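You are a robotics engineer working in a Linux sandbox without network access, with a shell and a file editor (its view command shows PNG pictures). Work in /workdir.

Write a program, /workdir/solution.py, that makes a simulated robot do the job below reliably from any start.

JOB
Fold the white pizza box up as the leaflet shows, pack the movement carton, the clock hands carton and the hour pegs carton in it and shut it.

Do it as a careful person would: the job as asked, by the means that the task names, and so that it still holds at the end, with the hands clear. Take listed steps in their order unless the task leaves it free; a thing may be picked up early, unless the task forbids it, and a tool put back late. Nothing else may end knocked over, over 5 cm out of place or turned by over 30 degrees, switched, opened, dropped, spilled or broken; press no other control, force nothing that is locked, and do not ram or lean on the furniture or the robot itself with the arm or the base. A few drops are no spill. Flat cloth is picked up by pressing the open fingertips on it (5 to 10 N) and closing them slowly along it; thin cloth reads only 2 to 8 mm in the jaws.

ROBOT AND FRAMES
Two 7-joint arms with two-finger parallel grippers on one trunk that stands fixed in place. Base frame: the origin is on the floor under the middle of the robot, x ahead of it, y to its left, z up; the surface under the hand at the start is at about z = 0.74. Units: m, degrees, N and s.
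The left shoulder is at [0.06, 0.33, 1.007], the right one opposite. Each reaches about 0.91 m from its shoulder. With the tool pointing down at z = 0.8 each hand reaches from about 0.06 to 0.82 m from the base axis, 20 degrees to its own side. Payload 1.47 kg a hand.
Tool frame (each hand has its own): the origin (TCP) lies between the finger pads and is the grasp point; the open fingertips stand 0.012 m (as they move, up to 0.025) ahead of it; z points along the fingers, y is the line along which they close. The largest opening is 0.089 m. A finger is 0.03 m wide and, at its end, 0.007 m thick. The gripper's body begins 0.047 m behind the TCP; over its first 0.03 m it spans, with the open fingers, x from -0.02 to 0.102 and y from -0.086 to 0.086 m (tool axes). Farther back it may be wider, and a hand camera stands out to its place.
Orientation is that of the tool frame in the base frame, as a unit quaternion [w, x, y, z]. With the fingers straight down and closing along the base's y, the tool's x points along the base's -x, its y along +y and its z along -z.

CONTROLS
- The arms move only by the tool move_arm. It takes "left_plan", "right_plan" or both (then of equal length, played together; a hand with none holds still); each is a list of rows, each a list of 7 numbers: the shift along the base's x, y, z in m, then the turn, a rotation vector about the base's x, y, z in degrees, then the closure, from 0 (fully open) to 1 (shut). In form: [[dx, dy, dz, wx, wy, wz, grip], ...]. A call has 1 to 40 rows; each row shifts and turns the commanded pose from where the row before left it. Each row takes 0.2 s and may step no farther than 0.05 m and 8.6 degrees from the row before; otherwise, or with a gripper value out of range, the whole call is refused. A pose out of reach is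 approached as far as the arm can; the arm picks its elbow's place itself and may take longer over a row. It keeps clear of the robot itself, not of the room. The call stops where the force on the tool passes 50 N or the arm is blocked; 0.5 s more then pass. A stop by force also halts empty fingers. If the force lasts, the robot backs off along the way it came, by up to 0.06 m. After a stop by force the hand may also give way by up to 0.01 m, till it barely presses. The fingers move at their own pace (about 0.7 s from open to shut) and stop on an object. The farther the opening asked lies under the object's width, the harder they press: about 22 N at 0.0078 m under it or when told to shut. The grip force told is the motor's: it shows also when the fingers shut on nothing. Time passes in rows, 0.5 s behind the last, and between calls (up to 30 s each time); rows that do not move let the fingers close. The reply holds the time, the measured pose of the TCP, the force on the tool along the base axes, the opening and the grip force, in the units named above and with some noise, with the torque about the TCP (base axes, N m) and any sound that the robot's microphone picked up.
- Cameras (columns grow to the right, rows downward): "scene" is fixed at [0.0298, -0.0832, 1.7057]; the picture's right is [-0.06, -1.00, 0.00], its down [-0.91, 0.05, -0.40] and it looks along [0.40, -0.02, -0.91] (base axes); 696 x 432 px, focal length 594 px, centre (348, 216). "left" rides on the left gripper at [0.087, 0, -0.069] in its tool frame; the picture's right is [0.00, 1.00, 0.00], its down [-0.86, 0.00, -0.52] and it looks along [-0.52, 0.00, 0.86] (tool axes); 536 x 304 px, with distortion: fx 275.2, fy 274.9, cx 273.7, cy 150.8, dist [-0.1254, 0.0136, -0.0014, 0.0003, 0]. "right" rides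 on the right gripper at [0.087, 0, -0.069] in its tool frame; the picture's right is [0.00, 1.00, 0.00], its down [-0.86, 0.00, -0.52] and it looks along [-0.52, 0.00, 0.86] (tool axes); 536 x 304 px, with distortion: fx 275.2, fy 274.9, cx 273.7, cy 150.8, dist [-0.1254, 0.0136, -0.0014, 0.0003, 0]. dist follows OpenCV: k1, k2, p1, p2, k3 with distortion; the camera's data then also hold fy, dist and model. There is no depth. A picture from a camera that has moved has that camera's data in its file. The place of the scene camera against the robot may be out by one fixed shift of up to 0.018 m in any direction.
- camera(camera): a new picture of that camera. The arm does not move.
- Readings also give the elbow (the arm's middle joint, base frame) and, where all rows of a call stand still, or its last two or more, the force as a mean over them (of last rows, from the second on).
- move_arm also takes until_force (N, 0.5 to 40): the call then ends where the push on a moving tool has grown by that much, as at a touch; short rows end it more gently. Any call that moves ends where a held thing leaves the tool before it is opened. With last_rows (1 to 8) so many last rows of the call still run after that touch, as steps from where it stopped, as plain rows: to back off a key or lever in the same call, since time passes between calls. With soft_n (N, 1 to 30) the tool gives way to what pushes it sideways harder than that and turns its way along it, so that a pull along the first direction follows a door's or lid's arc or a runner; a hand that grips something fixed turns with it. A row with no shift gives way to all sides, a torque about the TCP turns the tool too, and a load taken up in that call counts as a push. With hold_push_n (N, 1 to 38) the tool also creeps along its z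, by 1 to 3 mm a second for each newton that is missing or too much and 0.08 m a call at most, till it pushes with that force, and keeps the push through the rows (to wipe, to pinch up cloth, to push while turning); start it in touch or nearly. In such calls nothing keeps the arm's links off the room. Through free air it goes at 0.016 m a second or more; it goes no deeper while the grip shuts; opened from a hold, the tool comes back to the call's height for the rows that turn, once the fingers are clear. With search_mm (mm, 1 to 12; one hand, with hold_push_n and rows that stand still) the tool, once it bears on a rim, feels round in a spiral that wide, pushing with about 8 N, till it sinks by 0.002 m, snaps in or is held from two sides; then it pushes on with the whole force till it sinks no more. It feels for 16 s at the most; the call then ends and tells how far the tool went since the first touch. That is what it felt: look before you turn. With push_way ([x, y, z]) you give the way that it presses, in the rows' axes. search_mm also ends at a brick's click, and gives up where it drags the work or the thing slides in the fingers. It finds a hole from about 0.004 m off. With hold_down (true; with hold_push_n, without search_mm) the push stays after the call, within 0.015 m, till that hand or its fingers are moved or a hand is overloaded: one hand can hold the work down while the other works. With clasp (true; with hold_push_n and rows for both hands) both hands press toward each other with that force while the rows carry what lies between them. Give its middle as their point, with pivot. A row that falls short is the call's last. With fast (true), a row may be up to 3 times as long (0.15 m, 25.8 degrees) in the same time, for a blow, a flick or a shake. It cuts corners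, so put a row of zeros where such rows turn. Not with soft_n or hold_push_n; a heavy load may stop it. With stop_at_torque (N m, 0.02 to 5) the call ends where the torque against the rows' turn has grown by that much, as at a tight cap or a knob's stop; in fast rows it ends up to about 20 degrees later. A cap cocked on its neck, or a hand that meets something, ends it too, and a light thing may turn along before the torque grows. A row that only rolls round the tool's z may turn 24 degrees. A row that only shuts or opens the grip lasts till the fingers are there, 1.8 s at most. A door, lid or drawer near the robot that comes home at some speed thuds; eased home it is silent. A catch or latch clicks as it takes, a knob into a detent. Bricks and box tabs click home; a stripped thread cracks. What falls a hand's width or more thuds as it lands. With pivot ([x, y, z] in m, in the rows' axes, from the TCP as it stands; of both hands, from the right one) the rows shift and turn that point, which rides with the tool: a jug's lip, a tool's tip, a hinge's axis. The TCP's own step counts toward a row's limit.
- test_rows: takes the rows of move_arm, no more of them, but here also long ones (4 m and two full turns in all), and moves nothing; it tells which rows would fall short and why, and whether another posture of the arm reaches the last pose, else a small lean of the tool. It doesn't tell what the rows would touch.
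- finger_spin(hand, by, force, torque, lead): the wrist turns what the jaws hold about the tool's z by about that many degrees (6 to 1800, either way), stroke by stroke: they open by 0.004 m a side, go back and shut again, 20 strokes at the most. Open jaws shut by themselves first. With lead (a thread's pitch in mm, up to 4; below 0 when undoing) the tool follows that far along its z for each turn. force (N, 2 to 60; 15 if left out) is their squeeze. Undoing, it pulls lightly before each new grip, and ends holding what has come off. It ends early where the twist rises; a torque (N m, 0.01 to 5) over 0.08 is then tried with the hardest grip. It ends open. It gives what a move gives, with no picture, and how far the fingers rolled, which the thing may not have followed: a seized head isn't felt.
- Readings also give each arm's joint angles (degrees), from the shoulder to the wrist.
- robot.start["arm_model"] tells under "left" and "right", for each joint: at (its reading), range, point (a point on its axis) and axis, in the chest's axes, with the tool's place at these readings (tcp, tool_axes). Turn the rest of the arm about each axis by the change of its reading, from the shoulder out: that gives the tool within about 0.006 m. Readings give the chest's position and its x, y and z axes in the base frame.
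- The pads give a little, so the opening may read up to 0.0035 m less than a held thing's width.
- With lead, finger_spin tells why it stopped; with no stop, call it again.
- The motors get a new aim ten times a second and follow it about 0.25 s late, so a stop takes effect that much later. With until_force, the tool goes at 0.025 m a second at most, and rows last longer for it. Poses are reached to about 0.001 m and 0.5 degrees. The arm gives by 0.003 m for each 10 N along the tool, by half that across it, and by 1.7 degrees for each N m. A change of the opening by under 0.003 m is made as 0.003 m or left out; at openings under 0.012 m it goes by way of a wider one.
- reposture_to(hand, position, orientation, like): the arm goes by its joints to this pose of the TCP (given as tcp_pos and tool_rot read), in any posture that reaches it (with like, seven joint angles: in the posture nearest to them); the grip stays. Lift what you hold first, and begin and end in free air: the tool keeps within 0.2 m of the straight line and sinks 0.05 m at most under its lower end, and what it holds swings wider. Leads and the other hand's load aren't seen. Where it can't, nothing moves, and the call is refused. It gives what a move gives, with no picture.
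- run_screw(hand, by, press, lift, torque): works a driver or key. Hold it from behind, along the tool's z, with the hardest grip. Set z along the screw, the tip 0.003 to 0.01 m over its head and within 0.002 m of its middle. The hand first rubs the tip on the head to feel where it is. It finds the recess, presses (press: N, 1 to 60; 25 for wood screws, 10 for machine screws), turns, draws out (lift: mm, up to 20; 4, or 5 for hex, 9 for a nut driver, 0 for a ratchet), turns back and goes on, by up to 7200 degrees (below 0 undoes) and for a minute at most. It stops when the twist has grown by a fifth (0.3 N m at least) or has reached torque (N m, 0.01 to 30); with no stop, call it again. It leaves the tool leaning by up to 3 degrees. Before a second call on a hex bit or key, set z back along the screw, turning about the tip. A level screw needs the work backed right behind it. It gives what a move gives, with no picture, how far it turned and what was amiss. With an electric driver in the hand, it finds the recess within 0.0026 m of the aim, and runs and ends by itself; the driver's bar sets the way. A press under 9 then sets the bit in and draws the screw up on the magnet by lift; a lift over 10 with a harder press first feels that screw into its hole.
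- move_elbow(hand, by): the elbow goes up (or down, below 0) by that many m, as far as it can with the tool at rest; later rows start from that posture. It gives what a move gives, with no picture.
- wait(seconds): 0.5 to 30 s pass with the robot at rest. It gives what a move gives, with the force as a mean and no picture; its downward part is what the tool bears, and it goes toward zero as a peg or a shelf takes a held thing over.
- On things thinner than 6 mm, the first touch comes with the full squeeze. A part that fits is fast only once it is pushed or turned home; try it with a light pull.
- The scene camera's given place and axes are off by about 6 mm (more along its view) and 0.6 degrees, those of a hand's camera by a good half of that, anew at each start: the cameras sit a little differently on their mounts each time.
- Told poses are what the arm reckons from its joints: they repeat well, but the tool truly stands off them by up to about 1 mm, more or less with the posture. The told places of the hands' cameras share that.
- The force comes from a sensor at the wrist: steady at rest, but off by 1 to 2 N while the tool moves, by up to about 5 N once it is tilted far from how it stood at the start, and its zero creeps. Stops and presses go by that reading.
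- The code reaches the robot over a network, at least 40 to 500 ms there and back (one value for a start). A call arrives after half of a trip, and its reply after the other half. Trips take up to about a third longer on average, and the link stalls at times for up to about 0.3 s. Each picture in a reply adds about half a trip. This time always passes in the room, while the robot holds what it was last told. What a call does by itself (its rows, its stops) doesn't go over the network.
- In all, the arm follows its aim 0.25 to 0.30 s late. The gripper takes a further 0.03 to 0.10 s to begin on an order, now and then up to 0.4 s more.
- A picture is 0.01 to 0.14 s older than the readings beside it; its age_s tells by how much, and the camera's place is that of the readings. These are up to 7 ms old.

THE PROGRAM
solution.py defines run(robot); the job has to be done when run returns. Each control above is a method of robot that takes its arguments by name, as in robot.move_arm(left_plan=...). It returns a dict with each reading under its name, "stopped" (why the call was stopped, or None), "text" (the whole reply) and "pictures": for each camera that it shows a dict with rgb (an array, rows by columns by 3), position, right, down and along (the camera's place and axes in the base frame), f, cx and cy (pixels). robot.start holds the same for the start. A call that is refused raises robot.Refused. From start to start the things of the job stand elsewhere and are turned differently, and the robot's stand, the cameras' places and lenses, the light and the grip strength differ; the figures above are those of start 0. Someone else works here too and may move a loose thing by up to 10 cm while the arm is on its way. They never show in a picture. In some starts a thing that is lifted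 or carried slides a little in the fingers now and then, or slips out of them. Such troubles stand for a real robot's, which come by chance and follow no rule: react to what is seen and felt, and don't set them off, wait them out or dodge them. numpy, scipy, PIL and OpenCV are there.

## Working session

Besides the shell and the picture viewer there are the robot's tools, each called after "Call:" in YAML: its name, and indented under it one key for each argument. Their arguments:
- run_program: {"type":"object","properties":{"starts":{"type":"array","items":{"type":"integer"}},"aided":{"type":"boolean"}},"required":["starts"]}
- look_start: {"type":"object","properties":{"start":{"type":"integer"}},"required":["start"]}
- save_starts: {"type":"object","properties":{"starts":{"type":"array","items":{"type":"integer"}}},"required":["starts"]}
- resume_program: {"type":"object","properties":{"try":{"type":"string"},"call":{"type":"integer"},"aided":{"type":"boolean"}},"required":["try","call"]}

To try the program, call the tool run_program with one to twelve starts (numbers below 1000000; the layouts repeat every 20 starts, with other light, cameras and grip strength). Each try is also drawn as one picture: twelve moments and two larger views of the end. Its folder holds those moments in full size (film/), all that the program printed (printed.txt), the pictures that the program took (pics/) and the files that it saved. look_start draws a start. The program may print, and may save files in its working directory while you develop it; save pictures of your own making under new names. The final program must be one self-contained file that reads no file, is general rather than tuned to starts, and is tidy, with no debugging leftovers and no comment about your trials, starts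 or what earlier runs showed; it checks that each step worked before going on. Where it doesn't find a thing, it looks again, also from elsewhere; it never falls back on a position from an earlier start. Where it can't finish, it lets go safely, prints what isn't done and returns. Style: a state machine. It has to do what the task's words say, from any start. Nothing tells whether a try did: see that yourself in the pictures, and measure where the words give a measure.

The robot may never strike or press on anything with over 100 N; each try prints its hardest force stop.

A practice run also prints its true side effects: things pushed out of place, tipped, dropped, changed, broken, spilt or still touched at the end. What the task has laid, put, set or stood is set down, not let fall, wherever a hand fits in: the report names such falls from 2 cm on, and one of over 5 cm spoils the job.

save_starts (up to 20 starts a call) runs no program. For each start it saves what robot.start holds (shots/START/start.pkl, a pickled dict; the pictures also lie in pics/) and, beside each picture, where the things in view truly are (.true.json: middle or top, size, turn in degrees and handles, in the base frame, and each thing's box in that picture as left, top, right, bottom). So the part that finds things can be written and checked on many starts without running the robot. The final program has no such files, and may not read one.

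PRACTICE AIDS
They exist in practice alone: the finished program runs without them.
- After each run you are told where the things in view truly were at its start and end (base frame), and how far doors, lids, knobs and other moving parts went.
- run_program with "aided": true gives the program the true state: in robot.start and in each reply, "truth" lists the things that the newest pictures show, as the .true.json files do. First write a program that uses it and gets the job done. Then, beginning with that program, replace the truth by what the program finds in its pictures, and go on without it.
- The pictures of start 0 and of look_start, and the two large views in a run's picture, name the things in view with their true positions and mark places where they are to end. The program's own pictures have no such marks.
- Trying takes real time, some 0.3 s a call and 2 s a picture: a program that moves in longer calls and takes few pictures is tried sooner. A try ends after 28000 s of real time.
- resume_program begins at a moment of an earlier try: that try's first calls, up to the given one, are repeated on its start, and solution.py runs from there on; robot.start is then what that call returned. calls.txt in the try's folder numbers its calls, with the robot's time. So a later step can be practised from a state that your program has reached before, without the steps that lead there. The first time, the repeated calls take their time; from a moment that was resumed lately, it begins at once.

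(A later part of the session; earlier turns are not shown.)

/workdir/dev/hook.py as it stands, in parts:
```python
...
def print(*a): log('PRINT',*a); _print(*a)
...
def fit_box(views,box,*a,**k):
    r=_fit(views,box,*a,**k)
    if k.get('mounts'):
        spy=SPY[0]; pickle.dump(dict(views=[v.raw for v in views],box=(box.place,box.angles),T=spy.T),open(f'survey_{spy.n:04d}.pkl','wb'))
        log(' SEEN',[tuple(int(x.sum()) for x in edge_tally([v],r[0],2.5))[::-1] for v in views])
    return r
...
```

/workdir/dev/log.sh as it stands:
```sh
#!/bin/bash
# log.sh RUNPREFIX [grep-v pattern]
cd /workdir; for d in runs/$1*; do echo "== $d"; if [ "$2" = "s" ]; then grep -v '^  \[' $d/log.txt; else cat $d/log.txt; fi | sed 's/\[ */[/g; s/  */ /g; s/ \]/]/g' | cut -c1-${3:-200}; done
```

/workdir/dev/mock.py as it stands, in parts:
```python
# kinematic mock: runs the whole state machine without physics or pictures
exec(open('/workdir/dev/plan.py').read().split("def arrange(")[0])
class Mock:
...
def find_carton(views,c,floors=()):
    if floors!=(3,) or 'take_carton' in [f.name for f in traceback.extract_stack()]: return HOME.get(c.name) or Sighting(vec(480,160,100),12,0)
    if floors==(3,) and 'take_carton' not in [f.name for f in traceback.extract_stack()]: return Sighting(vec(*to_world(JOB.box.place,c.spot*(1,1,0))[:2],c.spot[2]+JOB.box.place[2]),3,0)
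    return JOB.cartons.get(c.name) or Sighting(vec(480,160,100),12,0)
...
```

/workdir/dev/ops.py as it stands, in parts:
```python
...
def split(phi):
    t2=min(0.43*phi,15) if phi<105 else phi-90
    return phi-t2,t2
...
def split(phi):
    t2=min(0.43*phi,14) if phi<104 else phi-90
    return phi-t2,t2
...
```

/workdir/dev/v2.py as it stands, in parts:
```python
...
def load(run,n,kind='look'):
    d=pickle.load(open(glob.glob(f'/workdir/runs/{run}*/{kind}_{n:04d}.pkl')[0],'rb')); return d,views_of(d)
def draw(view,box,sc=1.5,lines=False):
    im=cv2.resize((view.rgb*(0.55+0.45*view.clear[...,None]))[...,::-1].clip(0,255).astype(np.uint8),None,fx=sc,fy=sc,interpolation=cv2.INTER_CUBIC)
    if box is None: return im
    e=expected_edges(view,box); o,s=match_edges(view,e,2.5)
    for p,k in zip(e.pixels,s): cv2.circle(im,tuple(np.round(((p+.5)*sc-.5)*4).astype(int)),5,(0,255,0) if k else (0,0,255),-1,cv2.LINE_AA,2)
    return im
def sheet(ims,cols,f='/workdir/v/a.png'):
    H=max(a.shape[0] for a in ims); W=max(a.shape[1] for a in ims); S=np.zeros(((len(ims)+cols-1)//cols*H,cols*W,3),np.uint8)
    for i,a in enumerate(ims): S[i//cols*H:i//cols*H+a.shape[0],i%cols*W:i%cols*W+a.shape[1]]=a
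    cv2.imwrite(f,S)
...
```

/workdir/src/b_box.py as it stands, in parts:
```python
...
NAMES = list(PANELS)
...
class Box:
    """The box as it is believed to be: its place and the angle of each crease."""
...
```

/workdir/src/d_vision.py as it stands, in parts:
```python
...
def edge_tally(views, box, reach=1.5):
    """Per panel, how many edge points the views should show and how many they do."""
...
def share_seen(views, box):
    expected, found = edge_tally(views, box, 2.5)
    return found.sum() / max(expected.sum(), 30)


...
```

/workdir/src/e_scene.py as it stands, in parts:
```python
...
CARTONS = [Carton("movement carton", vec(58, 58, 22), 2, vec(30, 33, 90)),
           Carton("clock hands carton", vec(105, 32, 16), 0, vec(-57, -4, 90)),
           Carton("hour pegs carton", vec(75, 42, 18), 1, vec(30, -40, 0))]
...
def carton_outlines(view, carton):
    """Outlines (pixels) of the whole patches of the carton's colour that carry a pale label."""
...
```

```bash
cd /workdir; cat dev/v2.py; dev/log.sh 079_start20 x 220 | sed -n '/STATE 11/,$p' | head -60; ls runs/079_start20 | head -30
```

```text
import sys,glob,pickle,time
for f in sorted(glob.glob('/workdir/src/*.py')): exec(open(f).read())
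np.set_printoptions(precision=1,suppress=True,linewidth=200)
def views_of(d):
    out=[]
    for p,m,b,*l in d['views']:
        a=None
        if l and l[0] is not None: a=Surroundings.__new__(Surroundings); a.leaflet=l[0]; a.edge=l[1] if len(l)>1 else 200
        p=dict(p); p['rgb']=cv2.imdecode(p['rgb'],1); out.append(View(p,m,b,a))
    return out
def load(run,n,kind='look'):
    d=pickle.load(open(glob.glob(f'/workdir/runs/{run}*/{kind}_{n:04d}.pkl')[0],'rb')); return d,views_of(d)
def draw(view,box,sc=1.5,lines=False):
    im=cv2.resize((view.rgb*(0.55+0.45*view.clear[...,None]))[...,::-1].clip(0,255).astype(np.uint8),None,fx=sc,fy=sc,interpolation=cv2.INTER_CUBIC)
    if box is None: return im
    e=expected_edges(view,box); o,s=match_edges(view,e,2.5)
    for p,k in zip(e.pixels,s): cv2.circle(im,tuple(np.round(((p+.5)*sc-.5)*4).astype(int)),5,(0,255,0) if k else (0,0,255),-1,cv2.LINE_AA,2)
    return im
def sheet(ims,cols,f='/workdir/v/a.png'):
    H=max(a.shape[0] for a in ims); W=max(a.shape[1] for a in ims); S=np.zeros(((len(ims)+cols-1)//cols*H,cols*W,3),np.uint8)
    for i,a in enumerate(ims): S[i//cols*H:i//cols*H+a.shape[0],i%cols*W:i%cols*W+a.shape[1]]=a
    cv2.imwrite(f,S)
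if __name__=='__main__':
    ims=[]
    for a in sys.argv[1:]:
        run,n,*w=a.split(':'); d,vs=load(run,int(n)); w=w[0] if w else 'got'
        for v in vs:
            im=draw(v,Box(*d[w]) if d.get(w) else None); cv2.putText(im,a,(4,14),0,0.5,(0,255,255),1); ims.append(im)
    sheet(ims,2)
STATE 11 pack the movement carton try 1 call 368 t 824 04:41:05
 PLAN margin 24 box [427. -200.5 -0.1] work left cam180 lean0@-180 [30. 33. 5.] hold - 0.0s
 LOOK 371 seen 0.77 moved [0.6 1.1 0.1] err 1.8 -0.7 0.10 
 CARTON 373 movement carton [559.6 177.8 10.3] floor 12.0 misfit 0.69 true [559. 179. 23.] 100.0 0
 [374] 838 take_carton l[132.3 377.2 59.8] F[-0.4 -0.4 1.2] w74
 [375] 842 take_carton l[132.2 378. 11.9] F[-1.2 -0.1 1.7] w74 STOP touch
 CARTON 376 movement carton None true [559. 179. 23.] 100.0 0
PRINT pack the movement carton: the movement carton is not in view
 [377] 845 retreat l[132.2 377.6 125.7] F[-0.7 0. 1.1] w74
FAILED pack the movement carton
STATE 11 pack the movement carton try 2 call 377 t 845 04:41:25
 LOOK 389 seen 0.95 moved [-1.3 0.9 -0.] err 0.5 0.2 0.08 
 CARTON 389 movement carton [559.2 177.8 99.4] floor 12.0 misfit 0.34 true [559. 179. 23.] 100.0 0
 PLAN margin 24 box [426.3 -198.5 0.] work left cam180 lean0@-180 [30. 33. 5.] hold - 0.0s
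 LOOK 392 seen 0.77 moved [0.5 -0.3 0.1] err 1.0 -0.0 0.21 
 CARTON 394 movement carton [559.3 177.8 10.4] floor 12.0 misfit 0.69 true [559. 179. 23.] 100.0 0
 [395] 890 take_carton l[133.7 376. 60.3] F[-0.7 -0.2 1.3] w74
 [396] 894 take_carton l[133.2 375.7 12.3] F[-0.9 0. 1.6] w74 STOP touch
 CARTON 397 movement carton None true [559. 179. 23.] 100.0 0
PRINT pack the movement carton: the movement carton is not in view
 [398] 897 retreat l[133.3 376.3 125.8] F[-0.9 -0.3 0.7] w74
FAILED pack the movement carton
STATE 11 pack the movement carton try 3 call 398 t 897 04:42:12
 LOOK 410 seen 0.95 moved [-0.7 0.2 -0.2] err 0.3 0.2 0.05 
 CARTON 410 movement carton [558.6 177.7 99.3] floor 12.0 misfit 0.35 true [559. 179. 23.] 100.0 0
 PLAN margin 24 box [426.2 -198.6 -0.] work left cam180 lean0@-180 [30. 33. 5.] hold - 0.0s
 LOOK 413 seen 0.78 moved [0.4 -0.1 0.1] err 0.7 0.1 0.17 
 CARTON 415 movement carton [559.4 177.5 10.3] floor 12.0 misfit 0.52 true [559. 179. 23.] 100.0 0
 [416] 941 take_carton l[133.7 375.9 59.6] F[-0.6 0.1 1.3] w74
 [417] 945 take_carton l[133. 376.1 12.6] F[-0.9 0. 1.6] w74 STOP touch
 CARTON 418 movement carton None true [559. 179. 23.] 100.0 0
PRINT pack the movement carton: the movement carton is not in view
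 [419] 948 retreat l[132.9 375.9 125.5] F[-0.6 -0.2 0.9] w74
FAILED pack the movement carton
PRINT Not done: pack the movement carton, pack the clock hands carton, pack the hour pegs carton, crease the back wall, shut the lid, take the hands away
calls.txt
carton_0020.pkl
carton_0373.pkl
carton_0376.pkl
carton_0389.pkl
carton_0394.pkl
carton_0397.pkl
carton_0410.pkl
carton_0415.pkl
carton_0418.pkl
film
film.png
log.txt
look_0024.pkl
look_0029.pkl
look_0041.pkl
look_0053.pkl
look_0057.pkl
look_0064.pkl
look_0068.pkl
look_0073.pkl
look_0085.pkl
look_0098.pkl
look_0100.pkl
look_0106.pkl
look_0111.pkl
look_0118.pkl
look_0123.pkl
look_0128.pkl
look_0135.pkl
```

```bash
cd /workdir; dev/log.sh 079_start22 x 260 | sed -n '/STATE 7/,/STATE 8/p' | head -70;  dev/log.sh 079_start22 x 260 | sed -n '/STATE 11/,$p' | head -70
```

```text
STATE 7 fold and lock the front wall try 1 call 223 t 469 04:33:40
 PLAN margin 15 box [434.7 -281.3 16.1] -> [404. -280. 16.] work left cam0 lean12@-90 [0. 91. 18.] hold right cam-0 lean35@-90 [0. -55. 7.] 4.7s
 LOOK 226 seen 0.94 moved [-1. -1. 0.2] err 0.1 -0.1 0.07 
 [227] 482 slide_box l[-98.4 44.6 64.6] F[0.2 -0.1 0.7] w36
 [228] 484 lower_to l[-98.8 45.2 29.7] F[0. -0.3 1.] w36
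 [229] 486 slide_box l[-99.1 45. 31.1] F[0.3 -0.3 3.8] w3
 [230] 488 slide_box l[-127. 56.2 30.9] F[1. 0.4 3.] w3
 [231] 490 slide_box l[-99.7 45.5 31.1] F[0.2 -0.3 1.] w36
 [232] 492 lift_off l[-98.9 45.4 123.9] F[0.3 0. 0.8] w36
 LOOK 233 seen 0.69 moved [-1.5 0. 0.5] err 2.1 -0.1 0.22 ns 78/88
 PLAN margin 16 box [402.5 -280. 16.5] work left cam0 lean12@-90 [0. 91. 18.] hold right cam-0 lean35@-90 [0. -55. 7.] 0.0s
 LOOK 237 seen 0.92 moved [-1. 0.9 -0.6] err 1.1 0.8 -0.45 ns 78/88
 [238] 502 come_down_on r[-0.4 -96.3 65.] F[0.1 -0.2 -0.4] w0
 [239] 504 lower_to r[-0.2 -62.5 18.1] F[0.3 -0.1 -0.3] w0
 [240] 506 touch_down r[0.8 -57.2 5.2] F[0.1 -0. 1.1] w0 STOP touch
 [241] 508 hold r[0.7 -57.5 3.9] F[-0.7 -0.9 31.1] w0
 LOOK 242 seen 0.96 moved [-0.1 0.3 0.] err 1.0 1.1 -0.42 ns 78/88
 [243] 509 get_under l[4.1 169.2 67.2] F[0. -0.2 1.2] w62
 [244] 512 lower_to l[4.5 169.7 8.9] F[-0.3 -0.3 1.] w62
 [245] 514 touch_down l[3.1 168.9 5.3] F[-0.1 -0.3 1.3] w62 STOP touch
 [246] 516 get_under l[3.5 163.7 5.1] F[-0.9 7.1 4.6] w64
 [247] 518 get_under l[4.2 163.2 6.7] F[-1.9 7.9 4.4] w64
 [248] 519 get_under l[-1.6 161.5 6.9] F[-1.7 8.5 3.7] w64
 [249] 521 get_under l[0.7 157.6 24.2] F[-0.1 5.3 0.8] w63
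 [250] 526 crease_strip l[0.3 34.9 82.1] F[0.9 0.7 2.7] w62
 [251] 528 crease_strip l[0.3 34.8 82.1] F[0.8 0.4 3.3] w62 r[0.8 -58.3 3.8] F[-0.4 -1.9 30.7] w0
 [252] 530 crease_strip l[1.5 116.7 72.5] F[0.2 0.2 0.8] w62
 [253] 531 crease_strip l[0.8 137. 111.8] F[0.2 -0.2 0.3] w62
 [254] 532 check l[0.1 130.1 150.7] F[0.4 -0.2 0.8] w62
 LOOK 255 seen 0.89 lead 17 moved [4.2 2.5 -0.7] err 4.4 3.7 -1.06 fw 45/38 wt 21/29 iw 2/2 ns 83/88
 [256] 535 curl_strip l[1. 174.6 65.] F[0.1 -0.3 0.9] w0
 [257] 537 curl_strip l[-0.2 82.5 75.6] F[0.9 0.9 3.8] w0
 [258] 540 curl_strip l[0.2 73.1 54.3] F[0. -0.3 7.5] w0
 [259] 543 curl_strip l[0.2 73. 53.8] F[0.2 -0.5 7.3] w0 r[-3.1 -59.6 3.8] F[-0.2 -1.9 30.4] w0
 [260] 545 curl_strip l[1.3 46.2 49.] F[0.7 1.4 4.] w0
 [261] 548 curl_strip l[0.1 64.1 19.3] F[1.5 -15. 1.4] w0
 [262] 552 curl_strip l[0.1 64.9 19.3] F[1.2 -12.9 2.5] w0 r[-3.3 -57.1 3.8] F[-0.4 1.8 32.] w0
 [263] 553 curl_strip l[1.1 53.9 19.3] F[0.9 -0.8 2.5] w0
 [264] 555 curl_strip l[1. 54.8 108.5] F[0.6 -0.1 0.6] w0
 [265] 557 roll_strip l[0.1 96.4 32.] F[-0.3 -0.7 0.8] w67
 [266] 560 roll_strip l[-0.3 71.5 50.8] F[-0. 1.5 0.5] w46
 [267] 564 roll_strip l[0.5 80.6 33.4] F[-0.2 1.8 12.4] w52
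 [268] 566 roll_strip l[0.5 81. 33.4] F[-0.6 -3.8 11.8] w52
 [269] 567 roll_strip l[0.4 81.6 33.3] F[1.3 -9.8 13.4] w52
 [270] 569 roll_strip l[0.4 82. 33.3] F[1. -8.8 13.8] w51 r[-3.3 -57.1 3.8] F[-0.5 1.8 31.6] w0
 [271] 570 roll_strip l[0.7 82.2 29.7] F[0.1 -8.4 16.4] w50
 [272] 572 roll_strip l[0.5 82.4 28.8] F[1.6 -11.7 12.4] w50
 [273] 573 roll_strip l[0.9 84.1 29.9] F[0.4 1. 1.1] w48 STOP stopped in row 2 (right hand): the force on the tool passed its limit at 50 N (the readings are from after the stop); the commanded pose is now the measured one
PRINT fold and lock the front wall: stopped in row 2 (right hand): the force on the tool passed its limit at 50 N (the readings are from after the stop); the commanded pose is now the measured one
 [274] 575 retreat l[0.6 84.7 30.8] F[0.1 0.7 0.5] w59
 [275] 577 retreat l[0.9 83. 124.5] F[0.2 -0.1 0.5] w59
 [276] 580 lift_off r[-3.1 -137.6 125.6] F[-0.1 -0.3 -0.6] w0
FAILED fold and lock the front wall
STATE 7 fold and lock the front wall try 2 call 276 t 580 04:36:18
 PLAN margin 18 box [405.6 -276.3 15.1] work left cam0 lean12@-90 [0. 91. 18.] hold right cam-0 lean35@-90 [0. -55. 7.] 0.0s
 LOOK 279 seen 0.84 lead 44 moved [-2. 0.1 -0.5] err 4.7 -0.4 -1.19 fw 49/50 wt 34/46 iw 64/50 fs 80/88 nfe 94/89
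 [280] 586 come_down_on r[-0.1 -96. 64.5] F[-0.1 -0.2 -0.5] w0
 [281] 589 lower_to r[-0.3 -61.7 18.2] F[0.1 -0.1 -0.2] w0
 [282] 591 touch_down r[1. -58. 5.3] F[0.1 0.1 0.8] w0 STOP touch
 [283] 593 hold r[0.7 -58.2 3.7] F[-0.2 -1. 30.1] w0
 LOOK 284 seen 0.70 moved [-0.3 0.2 0.] err 4.6 -0.1 -1.19 wt 34/46 iw 64/50 fs 80/88 nfe 94/89
 [285] 595 curl_strip l[0.3 175. 64.8] F[0.1 -0.4 1.2] w0
 [286] 597 curl_strip l[-0.1 82.7 74.5] F[0.1 -0.1 1.1] w0
 [287] 600 curl_strip l[-0.2 76. 48.3] F[-0.3 -0.5 1.9] w0
 [288] 603 curl_strip l[0.2 76.1 48.3] F[-0.1 -0.2 1.5] w0 r[0.9 -58.4 3.7] F[-0. -0.8 30.1] w0
 [289] 605 curl_strip l[-0.5 45.7 45.5] F[-0.1 -0.2 1.2] w0
 [290] 608 curl_strip l[0.3 72.3 14.1] F[0.4 -0.3 1.] w0
 [291] 612 curl_strip l[-0.1 72.3 13.8] F[0.4 -0.2 0.8] w0 r[0.9 -58.4 3.7] F[0.1 -0.8 30.2] w0
 [292] 614 curl_strip l[0.5 54.6 17.8] F[0.4 -0.1 0.8] w0
 [293] 615 curl_strip l[0.8 54.8 107.6] F[0.5 -0.1 1.] w0
STATE 11 pack the movement carton try 1 call 423 t 849 04:42:24
 PLAN margin 24 box [402.4 -223.7 15.5] work left cam180 lean0@-180 [30. 33. 5.] hold - 0.0s
 LOOK 426 seen 0.79 moved [0.1 0.7 -0.] err 1.5 0.8 0.12 iw 90/86
 CARTON 428 movement carton [473.3 0.4 9.5] floor 12.0 misfit 0.52 true [473. 1. 23.] 9.0 0
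 [429] 862 take_carton l[127.6 196.7 59.9] F[0.1 -0.9 0.9] w74
 [430] 864 take_carton l[127.8 196. 34.3] F[0.2 -1. 1.6] w74 STOP touch
PRINT pack the movement carton: the fingers did not get down beside the movement carton
 [431] 866 retreat l[128.1 195.3 126.2] F[0.1 -0.8 0.8] w74
FAILED pack the movement carton
STATE 11 pack the movement carton try 2 call 431 t 866 04:42:39
 PLAN margin 24 box [402.5 -223. 15.5] work left cam180 lean0@-180 [30. 33. 5.] hold - 0.0s
 LOOK 433 seen 0.78 moved [0. -0.1 -0.1] err 1.6 0.7 0.05 iw 90/86
 CARTON 435 movement carton [486.2 27.6 10.] floor 12.0 misfit 0.58 true [487. 28. 23.] 10.0 0
 [436] 880 take_carton l[147.8 219.8 59.3] F[0.1 -0.9 1.1] w74
 [437] 883 take_carton l[147.1 219.1 20.4] F[-0.1 -0.7 2.] w74 STOP touch
PRINT pack the movement carton: the fingers did not get down beside the movement carton
 [438] 885 retreat l[147.9 218.6 126.3] F[0.2 -0.8 0.8] w74
FAILED pack the movement carton
STATE 11 pack the movement carton try 3 call 438 t 885 04:42:54
 PLAN margin 24 box [402.5 -223.1 15.4] work left cam180 lean0@-180 [30. 33. 5.] hold - 0.0s
 LOOK 440 seen 0.77 moved [0. -0. -0.] err 1.6 0.6 0.03 iw 90/86
 CARTON 442 movement carton [486.4 27.3 9.9] floor 12.0 misfit 0.67 true [487. 28. 23.] 10.0 0
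 [443] 899 take_carton l[147.8 219. 59.4] F[0.3 -1. 0.8] w74
 [444] 902 take_carton l[147.5 219.4 20.5] F[-0. -0.9 2.5] w74 STOP touch
PRINT pack the movement carton: the fingers did not get down beside the movement carton
 [445] 904 retreat l[147.4 218.6 127.2] F[0.5 -1.2 0.7] w74
FAILED pack the movement carton
PRINT Not done: pack the movement carton, pack the clock hands carton, pack the hour pegs carton, crease the back wall, shut the lid, take the hands away
```

```bash
cd /workdir; export OMP_NUM_THREADS=1; cat > dev/v3.py <<'E'
import sys; sys.path.insert(0,'/workdir/dev')
from v2 import *
ims=[]
for a in sys.argv[1:]:
    run,n=a.split(':'); d,vs=load(run,int(n),'carton')
    c=[c for c in CARTONS if c.name==d['carton']][0]
    for v in vs[:2]:
        im=draw(v,None); cv2.putText(im,a,(4,14),0,0.5,(0,255,255),1)
        for o in carton_outlines(v,c): cv2.polylines(im,[np.int32(o*1.5)],True,(0,255,0),1)
        ims.append(im)
    print(a,find_carton(vs,c,d['floors']),{k:(t['centre'],t['yaw']) for k,t in d['T'].items() if 'carton' in k or 'board' in k})
sheet(ims,2)
E
python3 dev/v3.py 079_start20:373 079_start20:376 079_start22:428 079_start22:435
```

```text
079_start20:373 Sighting(place=array([559.6, 177.8,  10.3]), floor=12, misfit=np.float64(0.6948620867251708)) {'movement carton': ([0.559, 0.179, 0.763], 100.0), 'clock hands carton': ([0.475, 0.163, 0.76], 100.0), 'hour pegs carton': ([0.401, 0.15, 0.761], 100.0), 'order goods board': ([0.48, 0.164, 0.746], 100.0)}
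079_start20:376 None {'movement carton': ([0.559, 0.179, 0.763], 100.0), 'clock hands carton': ([0.475, 0.163, 0.76], 100.0), 'hour pegs carton': ([0.401, 0.15, 0.761], 100.0), 'order goods board': ([0.48, 0.164, 0.746], 100.0)}
079_start22:428 Sighting(place=array([473.3,   0.4,   9.5]), floor=12, misfit=np.float64(0.5179351633863518)) {'movement carton': ([0.473, 0.001, 0.763], 9.0), 'clock hands carton': ([0.459, 0.085, 0.76], 9.0), 'hour pegs carton': ([0.447, 0.159, 0.761], 9.0), 'order goods board': ([0.46, 0.08, 0.746], 9.0)}
079_start22:435 Sighting(place=array([486.2,  27.6,  10. ]), floor=12, misfit=np.float64(0.576631973144271)) {'movement carton': ([0.487, 0.028, 0.763], 10.0), 'clock hands carton': ([0.459, 0.085, 0.76], 9.0), 'hour pegs carton': ([0.447, 0.159, 0.761], 9.0), 'order goods board': ([0.46, 0.08, 0.746], 9.0)}
```

View /workdir/v/a.png

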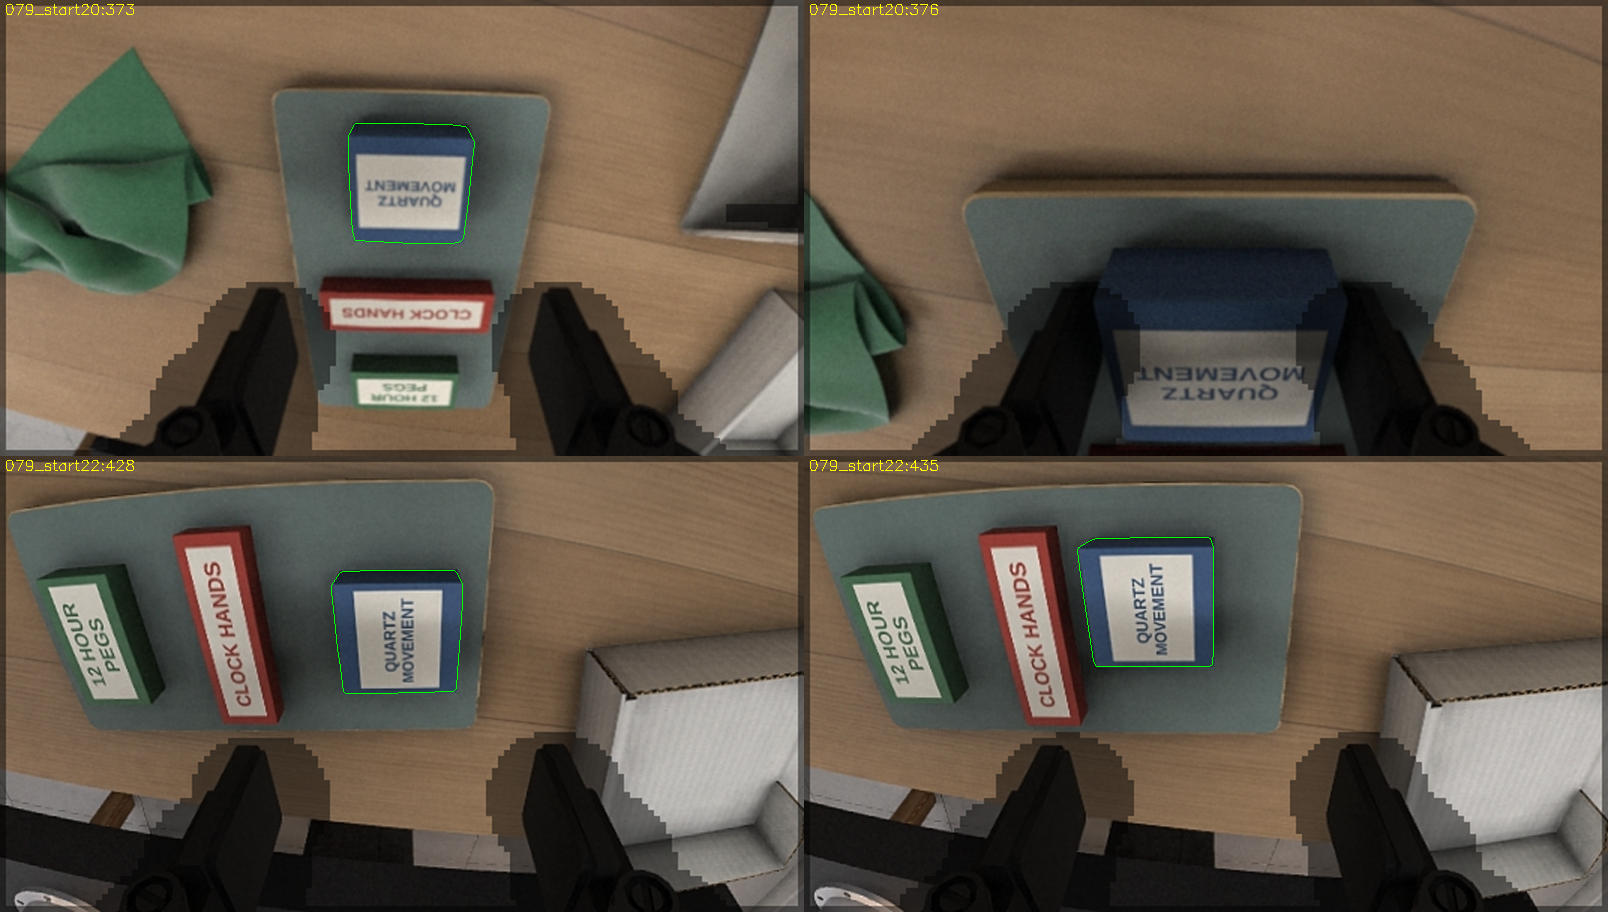

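```bash
cd /workdir; dev/log.sh 079_start26 x 200 | sed -n '/STATE 6/,$p' | head -50; dev/log.sh 079_start25 x 200 | sed -n '/STATE 3/,$p' | head -60
```

```text
STATE 6 turn in the far back ear try 1 call 156 t 336 04:31:07
 PLAN margin 24 box [523.3 -76.9 5.6] work right cam-90 lean0@-180 [68. -61. 23.] hold left cam-0 lean12@90 [0. 50. 4.] 0.0s
 LOOK 160 FAILED
PRINT turn in the far back ear: the box is not where it was
FAILED turn in the far back ear
STATE 6 turn in the far back ear try 2 call 160 t 343 04:31:16
 LOOK 172 seen 0.83 moved [0.6 2.2 -0.6] err -0.1 2.1 0.13 
 PLAN margin 24 box [524.6 -77.8 5.4] work right cam-90 lean0@-180 [68. -61. 23.] hold left cam-0 lean12@90 [0. 50. 4.] 0.0s
 LOOK 176 FAILED
PRINT turn in the far back ear: the box is not where it was
FAILED turn in the far back ear
STATE 6 turn in the far back ear try 3 call 176 t 381 04:31:56
 LOOK 188 seen 0.85 moved [0.6 2. -0.6] err -0.2 1.9 0.12 
 PLAN margin 24 box [524.6 -78. 5.4] work right cam-90 lean0@-180 [68. -61. 23.] hold left cam-0 lean12@90 [0. 50. 4.] 0.0s
 LOOK 192 FAILED
PRINT turn in the far back ear: the box is not where it was
FAILED turn in the far back ear
PRINT Not done: turn in the far back ear, fold and lock the front wall, raise the near wing, raise the far wing, raise the lid's flap, pack the movement carton, pack the clock hands carton, pack the h
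STATE 3 turn in the near front ear try 1 call 116 t 227 04:28:41
 PLAN margin 24 box [430.7 -138.8 -28.] work left cam90 lean0@-180 [-68. 61. 23.] hold right cam-60 lean12@-150 [0. -50. 4.] 0.0s
 LOOK 120 seen 0.86 moved [-1. 0.5 0.4] err 1.2 -1.0 0.09 ffe -30/-38 fbe -30/-38
 [121] 235 come_down_on r[-11.2 -57.1 64.3] F[-0.1 0.5 1.3] w0
 [122] 237 lower_to r[-3.1 -50.9 18.7] F[0.3 0.4 1.2] w0
 [123] 239 touch_down r[-1.4 -50.7 3.9] F[0.5 0.1 1.5] w0 STOP touch
 [124] 240 hold r[-1.3 -50.4 3.2] F[-0.6 -0.6 19.7] w0
 LOOK 125 seen 0.85 moved [0.5 -0. -0.2] err 0.6 -1.3 -0.01 ffe -30/-38 fbe -30/-38
 [126] 242 turn_ear_in l[-137.5 89. 61.5] F[0.4 -0. 0.3] w0
 [127] 245 lower_to l[-135.9 89.6 6.4] F[0.3 0.1 0.2] w0
 [128] 248 turn_ear_in l[-88.5 127.5 7.8] F[-0.1 0.5 0.4] w0 STOP touch
PRINT turn in the near front ear: the ear is caught
 [129] 251 retreat l[-89. 127.8 124.8] F[0.4 -0. 0.1] w0
 [130] 252 lift_off r[-24.7 -64.4 126.1] F[0.2 0.3 1.1] w0
FAILED turn in the near front ear
STATE 3 turn in the near front ear try 2 call 130 t 252 04:29:14
 PLAN margin 24 box [430.2 -138.3 -27.8] work left cam90 lean0@-180 [-68. 61. 23.] hold right cam-60 lean12@-150 [0. -50. 4.] 0.0s
 LOOK 133 seen 0.87 lead 42 moved [0.8 0.1 -0.] err 1.1 -0.4 0.22 ffe -30/-38 fbe -30/-38 ns 91/92 nfe 8/8
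 [134] 258 come_down_on r[-11.2 -57.4 65.1] F[0.3 0.6 0.7] w0
 [135] 260 lower_to r[-1.8 -51. 17.8] F[-0.2 0.4 0.9] w0
 [136] 262 touch_down r[-0.8 -50.6 3.9] F[0.3 0.9 2.] w0 STOP touch
 [137] 263 hold r[-0.7 -50.3 3.] F[-1.4 -0.1 19.1] w0
 LOOK 138 seen 0.82 moved [-0.3 0. 0.1] err -0.1 -0.6 0.44 ffe -30/-38 fbe -30/-38
 [139] 265 turn_ear_in l[-120.4 117.1 61.6] F[0.5 -0.4 0.2] w0
 [140] 268 lower_to l[-121.1 117.6 7.] F[0.4 -0. 0.2] w0
 [141] 270 turn_ear_in l[-91.8 129.1 7.3] F[0.5 1.2 2.] w0 STOP touch
PRINT turn in the near front ear: the ear is caught
 [142] 272 retreat l[-91.9 129.2 125.7] F[0.2 0. -0.4] w0
 [143] 274 lift_off r[-22.9 -64.3 125.6] F[0.3 0.6 1.2] w0
FAILED turn in the near front ear
STATE 3 turn in the near front ear try 3 call 143 t 274 04:29:44
 PLAN margin 24 box [430.7 -138.2 -27.7] work left cam90 lean0@-180 [-68. 61. 23.] hold right cam-60 lean12@-150 [0. -50. 4.] 0.0s
 LOOK 146 seen 0.88 lead 9 moved [1.1 -0.3 -0.2] err 0.5 -0.6 0.45 ffe -30/-38 fbe -30/-38 ns 92/92 nfe 9/8
 [147] 279 come_down_on r[-11.1 -56.4 65.4] F[-0. 0.7 0.9] w0
 [148] 282 lower_to r[-2.3 -51.1 17.7] F[-0.1 0.3 1.1] w0
 [149] 284 touch_down r[-0.9 -50. 4.] F[0.3 0.4 1.7] w0 STOP touch
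 [150] 285 hold r[-0.8 -49.8 2.9] F[-1.1 -0.3 18.7] w0
 LOOK 151 seen 0.77 moved [-0.2 -0. -0.] err -0.2 -0.6 0.38 ffe -30/-38 fbe -30/-38
 [152] 286 turn_ear_in l[-120.5 117.9 62.] F[0.4 -0. 0.4] w0
 [153] 289 lower_to l[-120.6 118.2 6.8] F[0.4 -0.1 0.2] w0
 [154] 291 turn_ear_in l[-93.5 126.2 7.3] F[-0.1 0.3 0.6] w0 STOP touch
PRINT turn in the near front ear: the ear is caught
 [155] 293 retreat l[-93.1 126.5 124.4] F[0.4 -0.3 0.3] w0
 [156] 295 lift_off r[-23.7 -64.3 125.3] F[-0.2 0.4 1.1] w0
FAILED turn in the near front ear
PRINT Not done: turn in the near front ear, turn in the far front ear, turn in the near back ear, turn in the far back ear, fold and lock the front wall, raise the near wing, raise the far wing, raise
```

```bash
cd /workdir; export OMP_NUM_THREADS=1; python3 dev/v2.py 079_start26:160:true 079_start25:138:true; python3 - <<'E'
import sys; sys.path.insert(0,'/workdir/dev')
from v2 import *
d,vs=load('079_start26',160); print(d['box'],d['true'])
for v in vs:
    b=Box(*d['true']); e,f=edge_tally([v],b,2.5); print({n:(int(x),int(y)) for n,x,y in zip(NAMES,f,e) if y})
E
```

```text
(array([523.3, -76.9,   5.6]), {'front wall': 0.0, 'wall top': 0.0, 'inner wall': 0.0, 'back wall': 0.0, 'lid': 0.0, 'flap': 0.0, 'far side': np.float64(83.27773337561942), 'far front ear': np.float64(90.06560551224595), 'far back ear': np.float64(-31.03502351179291), 'far wing': 0.0, 'near side': np.float64(84.49161378612344), 'near front ear': np.float64(87.47446144413983), 'near back ear': np.float64(87.42607073251848), 'near wing': 0.0}) (array([524.7, -79.9,   5.3]), {'front wall': 0.0, 'wall top': -0.0, 'inner wall': -0.0, 'back wall': -0.0, 'lid': 0.0, 'flap': 0.0, 'far side': 82.2, 'far front ear': 86.1, 'far back ear': -33.8, 'far wing': 0.0, 'near side': 81.5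, 'near front ear': 84.7, 'near back ear': 87.8, 'near wing': 0.0})
{'front wall': (0, 6), 'inner wall': (3, 28), 'lid': (1, 5), 'flap': (1, 1), 'far front ear': (4, 8), 'near side': (3, 14), 'near front ear': (8, 8), 'near back ear': (5, 17), 'near wing': (10, 25)}
{'inner wall': (17, 17), 'back wall': (6, 11), 'lid': (0, 1), 'far side': (3, 17), 'far back ear': (1, 16), 'far wing': (0, 3), 'near side': (2, 21), 'near front ear': (0, 7), 'near back ear': (4, 14)}
```

View /workdir/v/a.png

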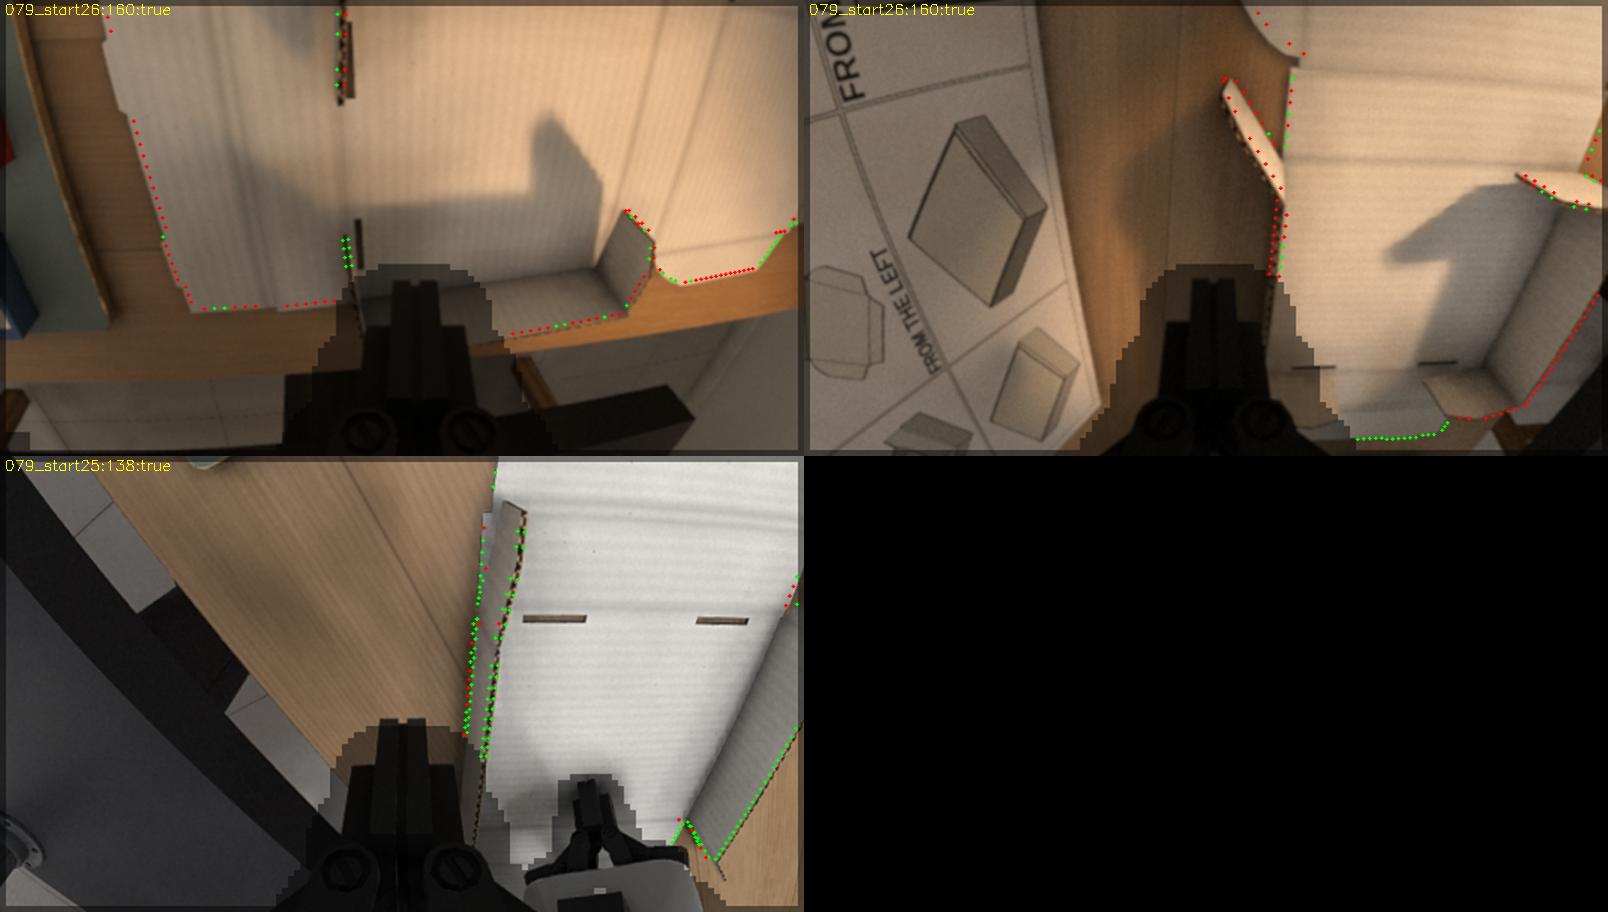

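```bash
cd /workdir; export OMP_NUM_THREADS=1; python3 - <<'E'
import sys; sys.path.insert(0,'/workdir/dev')
from v2 import *
d,vs=load('079_start26',160)
ims=[]
b=Box(*d['box'])
f=fit_box(vs,b,{n:3 for n,a in b.angles.items() if a},(10,6,3))[0]
print(f.place,share_seen(vs,f))
for v,raw in zip(vs,d['views']):
    print(v.mount)
    rgb=cv2.imdecode(raw[0]['rgb'],1).astype(float)
    print('cast',(rgb/np.maximum(v.rgb,1e-3))[100,100])
    ims.append(draw(v,f))
for v in vs:
    ims.append(cv2.resize(cv2.applyColorMap(np.uint8((v.pale/ (v.red+5)*400+80).clip(0,255)),cv2.COLORMAP_JET),None,fx=1.5,fy=1.5))
sheet(ims,2)
rgb=cv2.imdecode(d['views'][0][0]['rgb'],1).astype(float)
for n,(x,y) in dict(litwhite=(400,60),litwhite2=(500,80),shadewhite=(150,150),shade2=(330,160),woodlit=(500,195),woodshade=(60,100),wood3=(120,225)).items():
    p=rgb[y-2:y+3,x-2:x+3].mean((0,1)); print(n,p,(p/p[0]*100))
E
```

```text
[521.4 -77.7   5.3] 0.4931506849315068
[-1.5  1.6  1.2 -0.4 -0.3 -0.1  1.  -1.1]
cast [1.  1.1 1.1]
[-0.2 -1.7  1.   0.2 -0.3 -0.2 -1.   1.1]
cast [1.  1.1 1.1]
litwhite [232.6 202.6 165.2] [100.   87.1  71. ]
litwhite2 [184.8 160.8 133.8] [100.   87.   72.4]
shadewhite [111.3 106.7  98.1] [100.   95.9  88.2]
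shade2 [128.3 122.6 114.1] [100.   95.5  88.9]
woodlit [162.  110.8  64.2] [100.   68.4  39.7]
woodshade [87.6 68.  49.2] [100.   77.6  56.1]
wood3 [81.3 64.  45.8] [100.   78.8  56.3]
```

View /workdir/v/a.png

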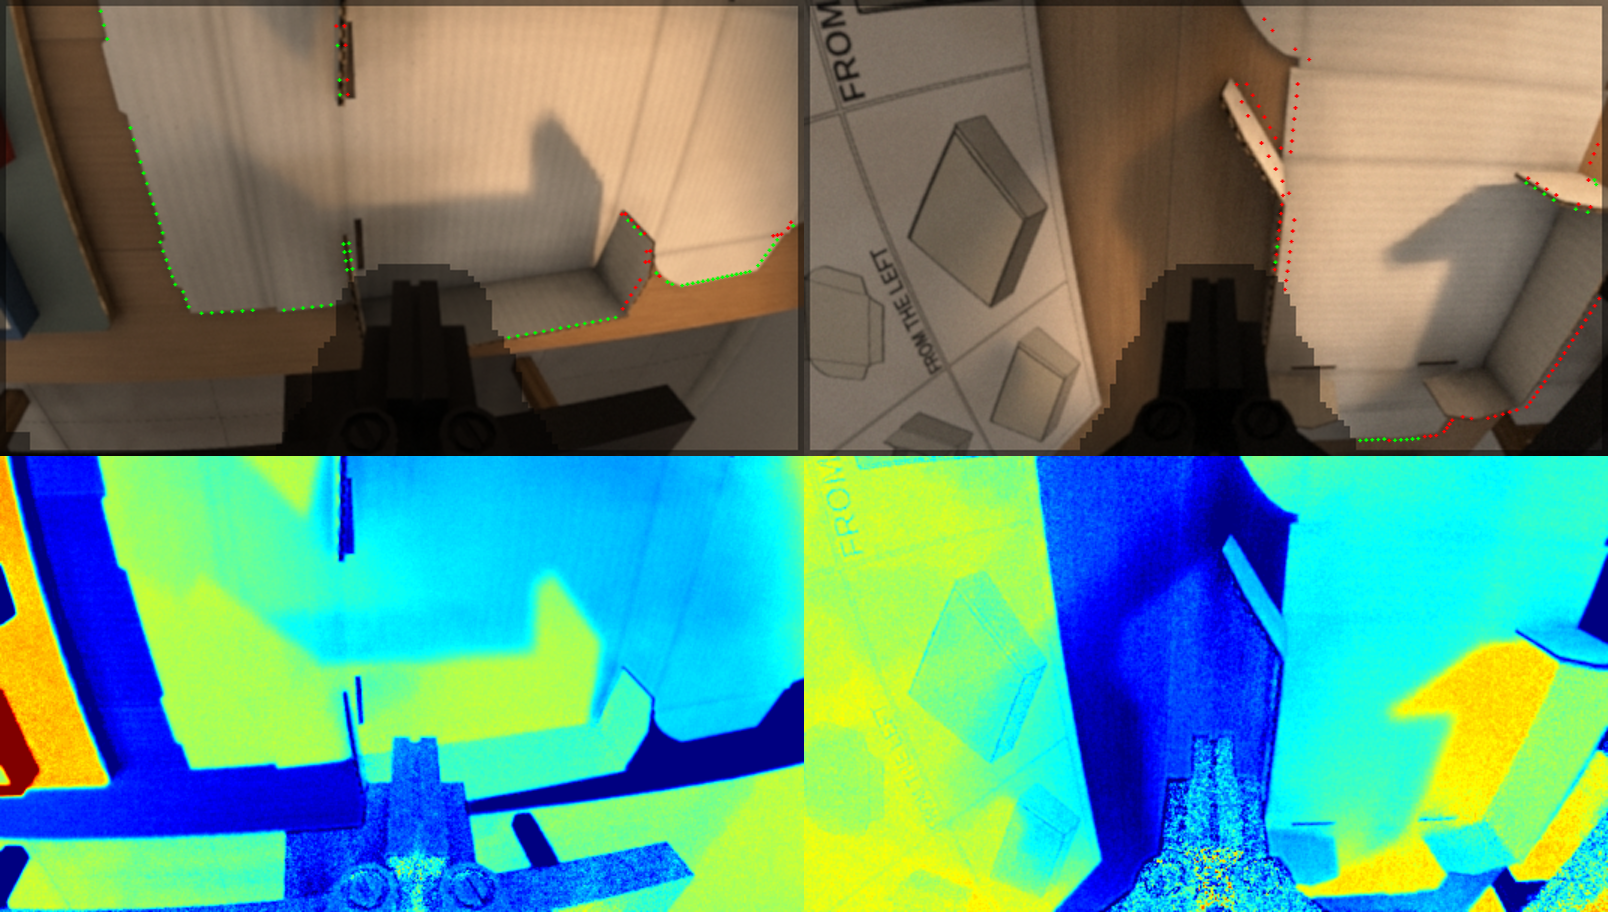

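```bash
cd /workdir; dev/log.sh 079_start26 s 230 | grep -E 'SEEN|SURVEY|LOOK' | cut -c1-170 | head -40; for s in 20 22 24 25 29 31 34; do dev/log.sh 079_start$s s 260 | grep -E 'SEEN|SURVEY' ; done; cat dev/relook.py
```

```text
 SEEN [(138, 139), (152, 160), (144, 145), (197, 199), (86, 87), (138, 145), (125, 141), (128, 131), (73, 77), (71, 71)]
 SURVEY [523.7 -75.8 6.2] err -0.2 2.5 0.07 edge 266.0 leaflet [276. 484. 0.] [-1.5 1.6 1.2 -0.4 -0.3 -0.1 1. -1.1] [-0.2 -1.7 1. 0.2 -0.3 -0.2 -1. 1.1]
 LOOK 24 seen 0.76 moved [-0.6 -0.2 0.2] err -0.9 2.4 0.19 
 LOOK 29 seen 0.77 moved [-0.6 1. -0.3] err -1.7 3.1 -0.04 
 LOOK 41 seen 0.86 lead 3 moved [3.2 1.1 -0.2] err 1.0 4.0 -0.13 ns 49/52 nfe 0/0 nbe 0/0
 LOOK 43 seen 0.88 lead 21 moved [-2.7 0. -0.1] err -1.6 4.1 -0.23 ns 53/52 nfe -2/0 nbe -1/0
 LOOK 57 seen 0.84 lead 6 moved [1.8 0.3 0.2] err 0.1 4.3 -0.03 ns 89/89 nfe -30/-26 nbe -30/-26
 LOOK 62 seen 0.67 moved [-0.7 -3.2 0.4] err -0.4 1.5 0.36 nfe -30/-26
 LOOK 67 seen 0.81 moved [1.2 0.2 0.] err -0.2 2.9 0.37 nfe -30/-26
 LOOK 79 seen 0.68 lead 0 moved [-0.4 0.1 -0.3] err 1.1 4.3 0.77 fs 51/51 ffe 0/0 fbe 0/0 nfe -30/-26
 LOOK 81 seen 0.82 lead 23 moved [0.7 -2.5 -0.5] err 1.8 1.8 0.30 fs 52/51 ffe -0/0 fbe 1/0 nfe -30/-26
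 LOOK 97 seen 0.65 lead 0 moved [0.5 0.3 -0.] err 2.3 2.2 0.27 fs 88/87 ffe -30/-34 fbe -30/-34 nfe -30/-26
 LOOK 99 seen 0.65 lead 20 moved [-0. -0.7 -0.1] err 2.2 1.6 0.21 fs 88/87 ffe -35/-34 fbe -30/-34 nfe -30/-26
 LOOK 105 seen 0.61 moved [-0.8 -0. -0.1] err 1.6 0.5 0.18 
 LOOK 110 seen 0.87 moved [-1.2 -0.1 -0.1] err -0.6 0.4 0.14 
 LOOK 117 seen 0.75 lead 13 moved [-0.3 -0.6 0.2] err -0.9 -0.2 0.30 ns 81/83 nfe 85/85
 LOOK 122 seen 0.63 moved [1.7 1.3 0.] err 1.0 1.2 0.35 
 LOOK 127 seen 0.65 moved [-1.2 -0.5 -0.1] err -0.6 0.6 0.32 
 LOOK 134 seen 0.78 lead 2 moved [0.1 0.8 -0.] err -0.8 1.4 0.22 fs 80/82 ffe 89/86
 LOOK 136 seen 0.68 lead 13 moved [-0.2 0.1 -0.] err -1.0 1.5 0.18 fs 82/82 ffe 91/86
 LOOK 141 seen 0.79 moved [-0.1 0.1 0.1] err -0.7 1.7 0.16 
 LOOK 146 seen 0.81 moved [-0.5 -0.1 0.2] err -1.2 1.5 0.34 ns 78/83
 LOOK 153 seen 0.94 lead 1 moved [-0.3 0.5 0.] err -1.4 2.1 0.35 ns 79/82 nbe 118/88
 LOOK 155 seen 0.88 lead 42 moved [0. 1. -0.] err -1.4 3.0 0.32 ns 84/82 nbe 87/88
 LOOK 160 FAILED
 LOOK 172 seen 0.83 moved [0.6 2.2 -0.6] err -0.1 2.1 0.13 
 LOOK 176 FAILED
 LOOK 188 seen 0.85 moved [0.6 2. -0.6] err -0.2 1.9 0.12 
 LOOK 192 FAILED
 SEEN [(86, 124), (172, 189), (45, 83), (143, 178), (18, 52), (74, 108), (123, 160), (99, 101), (45, 73), (77, 77)]
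 SURVEY [423.9 -135.5 6.4] err 1.0 0.7 -0.06 edge 198.0 leaflet [588. -212. 4.5] [-0.1 0.2 -4.7 -0.1 0.1 0.1 -0. -0.7] [-0.1 -1.4 -0.4 0.4 -0.3 0.2 0. 0.7]
 SEEN [(80, 80), (178, 181), (77, 77), (203, 205), (46, 46), (131, 133), (153, 158), (114, 114), (83, 83), (76, 79)]
 SURVEY [491.8 -260.7 1.9] err -0.1 0.7 -0.04 edge 294.0 leaflet [688. -296. 0.] [3. 0.3 2.3 -0.1 -0.3 -0.2 0. 0.2] [0.8 0.6 1.4 0.5 -0.3 -0.3 -0. -0.2]
 SEEN [(110, 110), (192, 194), (77, 78), (153, 156), (43, 43), (102, 104), (130, 134), (126, 130), (79, 85), (69, 69)]
 SURVEY [416.2 -167.8 -7.2] err 0.1 2.0 0.16 edge 198.0 leaflet [604. -300. 3.] [2.1 1.1 1.3 0.2 -0.1 -0. 0.6 -0.1] [2.3 1.5 8. 0.4 -0.1 -0. -0.6 0.1]
 SEEN [(116, 119), (179, 192), (82, 85), (146, 149), (49, 53), (89, 92), (124, 124), (85, 87), (73, 74), (44, 46)]
 SURVEY [431.2 -135.7 -27.] err 1.6 0.6 0.23 edge 246.0 leaflet [620. -80. 0.] [2.3 4. 6.3 0.1 -0.2 -0.4 -0.5 -1.] [-0.2 -0.9 4.7 0.5 -0.2 -0.2 0.5 1.]
 SEEN [(86, 86), (168, 176), (96, 96), (196, 199), (66, 68), (137, 142), (108, 109), (94, 105), (89, 89), (36, 37)]
 SURVEY [545. -247.1 -28.4] err -0.7 0.2 -0.00 edge 342.0 leaflet [756. -268. 6.] [2.5 2.2 3.3 0.4 -0.1 0.4 -0.5 -0.5] [-2.7 0.1 1.1 0.1 -0.7 0. 0.5 0.5]
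 SEEN [(79, 80), (183, 187), (83, 84), (202, 205), (44, 46), (112, 114), (127, 130), (103, 106), (92, 92), (48, 48)]
 SURVEY [477.6 -267.2 -18.] err 0.8 1.9 0.16 edge 298.0 leaflet [724. -164. 13.5] [1.3 -0.2 -0.9 -0.1 -0.3 -0.1 0.7 0.3] [-1.1 -2.6 -1.3 0.2 0.2 -0.4 -0.7 -0.3]
 SEEN [(69, 69), (161, 166), (72, 72), (200, 206), (41, 41), (127, 132), (111, 118), (119, 119), (74, 82), (80, 81)]
 SURVEY [498.2 -302.6 3.9] err 0.0 1.3 -0.11 edge 294.0 leaflet [712. -224. -16.5] [0.8 0. -0.2 0.3 0. 0. -0.1 -1.3] [2. 1.4 1.9 0.2 -0.2 0.3 0.1 1.3]
exec(open('/workdir/dev/v2.py').read().split("if __name__")[0])
import os
def short(n): return ''.join(w[0] for w in n.split())
# chain: belief is carried from look to look
for run in sys.argv[1:]:
  for d0 in sorted(glob.glob(f'/workdir/runs/{run}*')):
    print(d0); prev=None
    for f in sorted(glob.glob(d0+'/look_*.pkl')):
        d=pickle.load(open(f,'rb')); vs=views_of(d); g=d['guesses']
        if g and 'side' in next(iter(g[0])) and len(g[0])==3:
            k=list(g[0]); g=[{k[0]:a,k[1]:e,k[2]:e} for a in range(0,121,4) for e in (0,-15,-30)]
        t=time.time(); b,lead=read_box(vs,prev or Box(*d['box']),g); t=time.time()-t
        if not d['true'] or b is None: print(f[-8:-4],'none'); continue
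        tb=Box(*d['true']); old=d['got'][0]-tb.place if d['got'] else None; prev=b
        print(f[-8:-4],len(vs),f'{t:.1f}s seen {share_seen(vs,b):.2f} lead {lead:.0f} old',old,'new',b.place-tb.place,*(f'{short(n)} {b.angles[n]:.0f}/{tb.angles[n]:.0f}' for n in NAMES[1:] if abs(b.angles[n]-tb.angles[n])>3))
```

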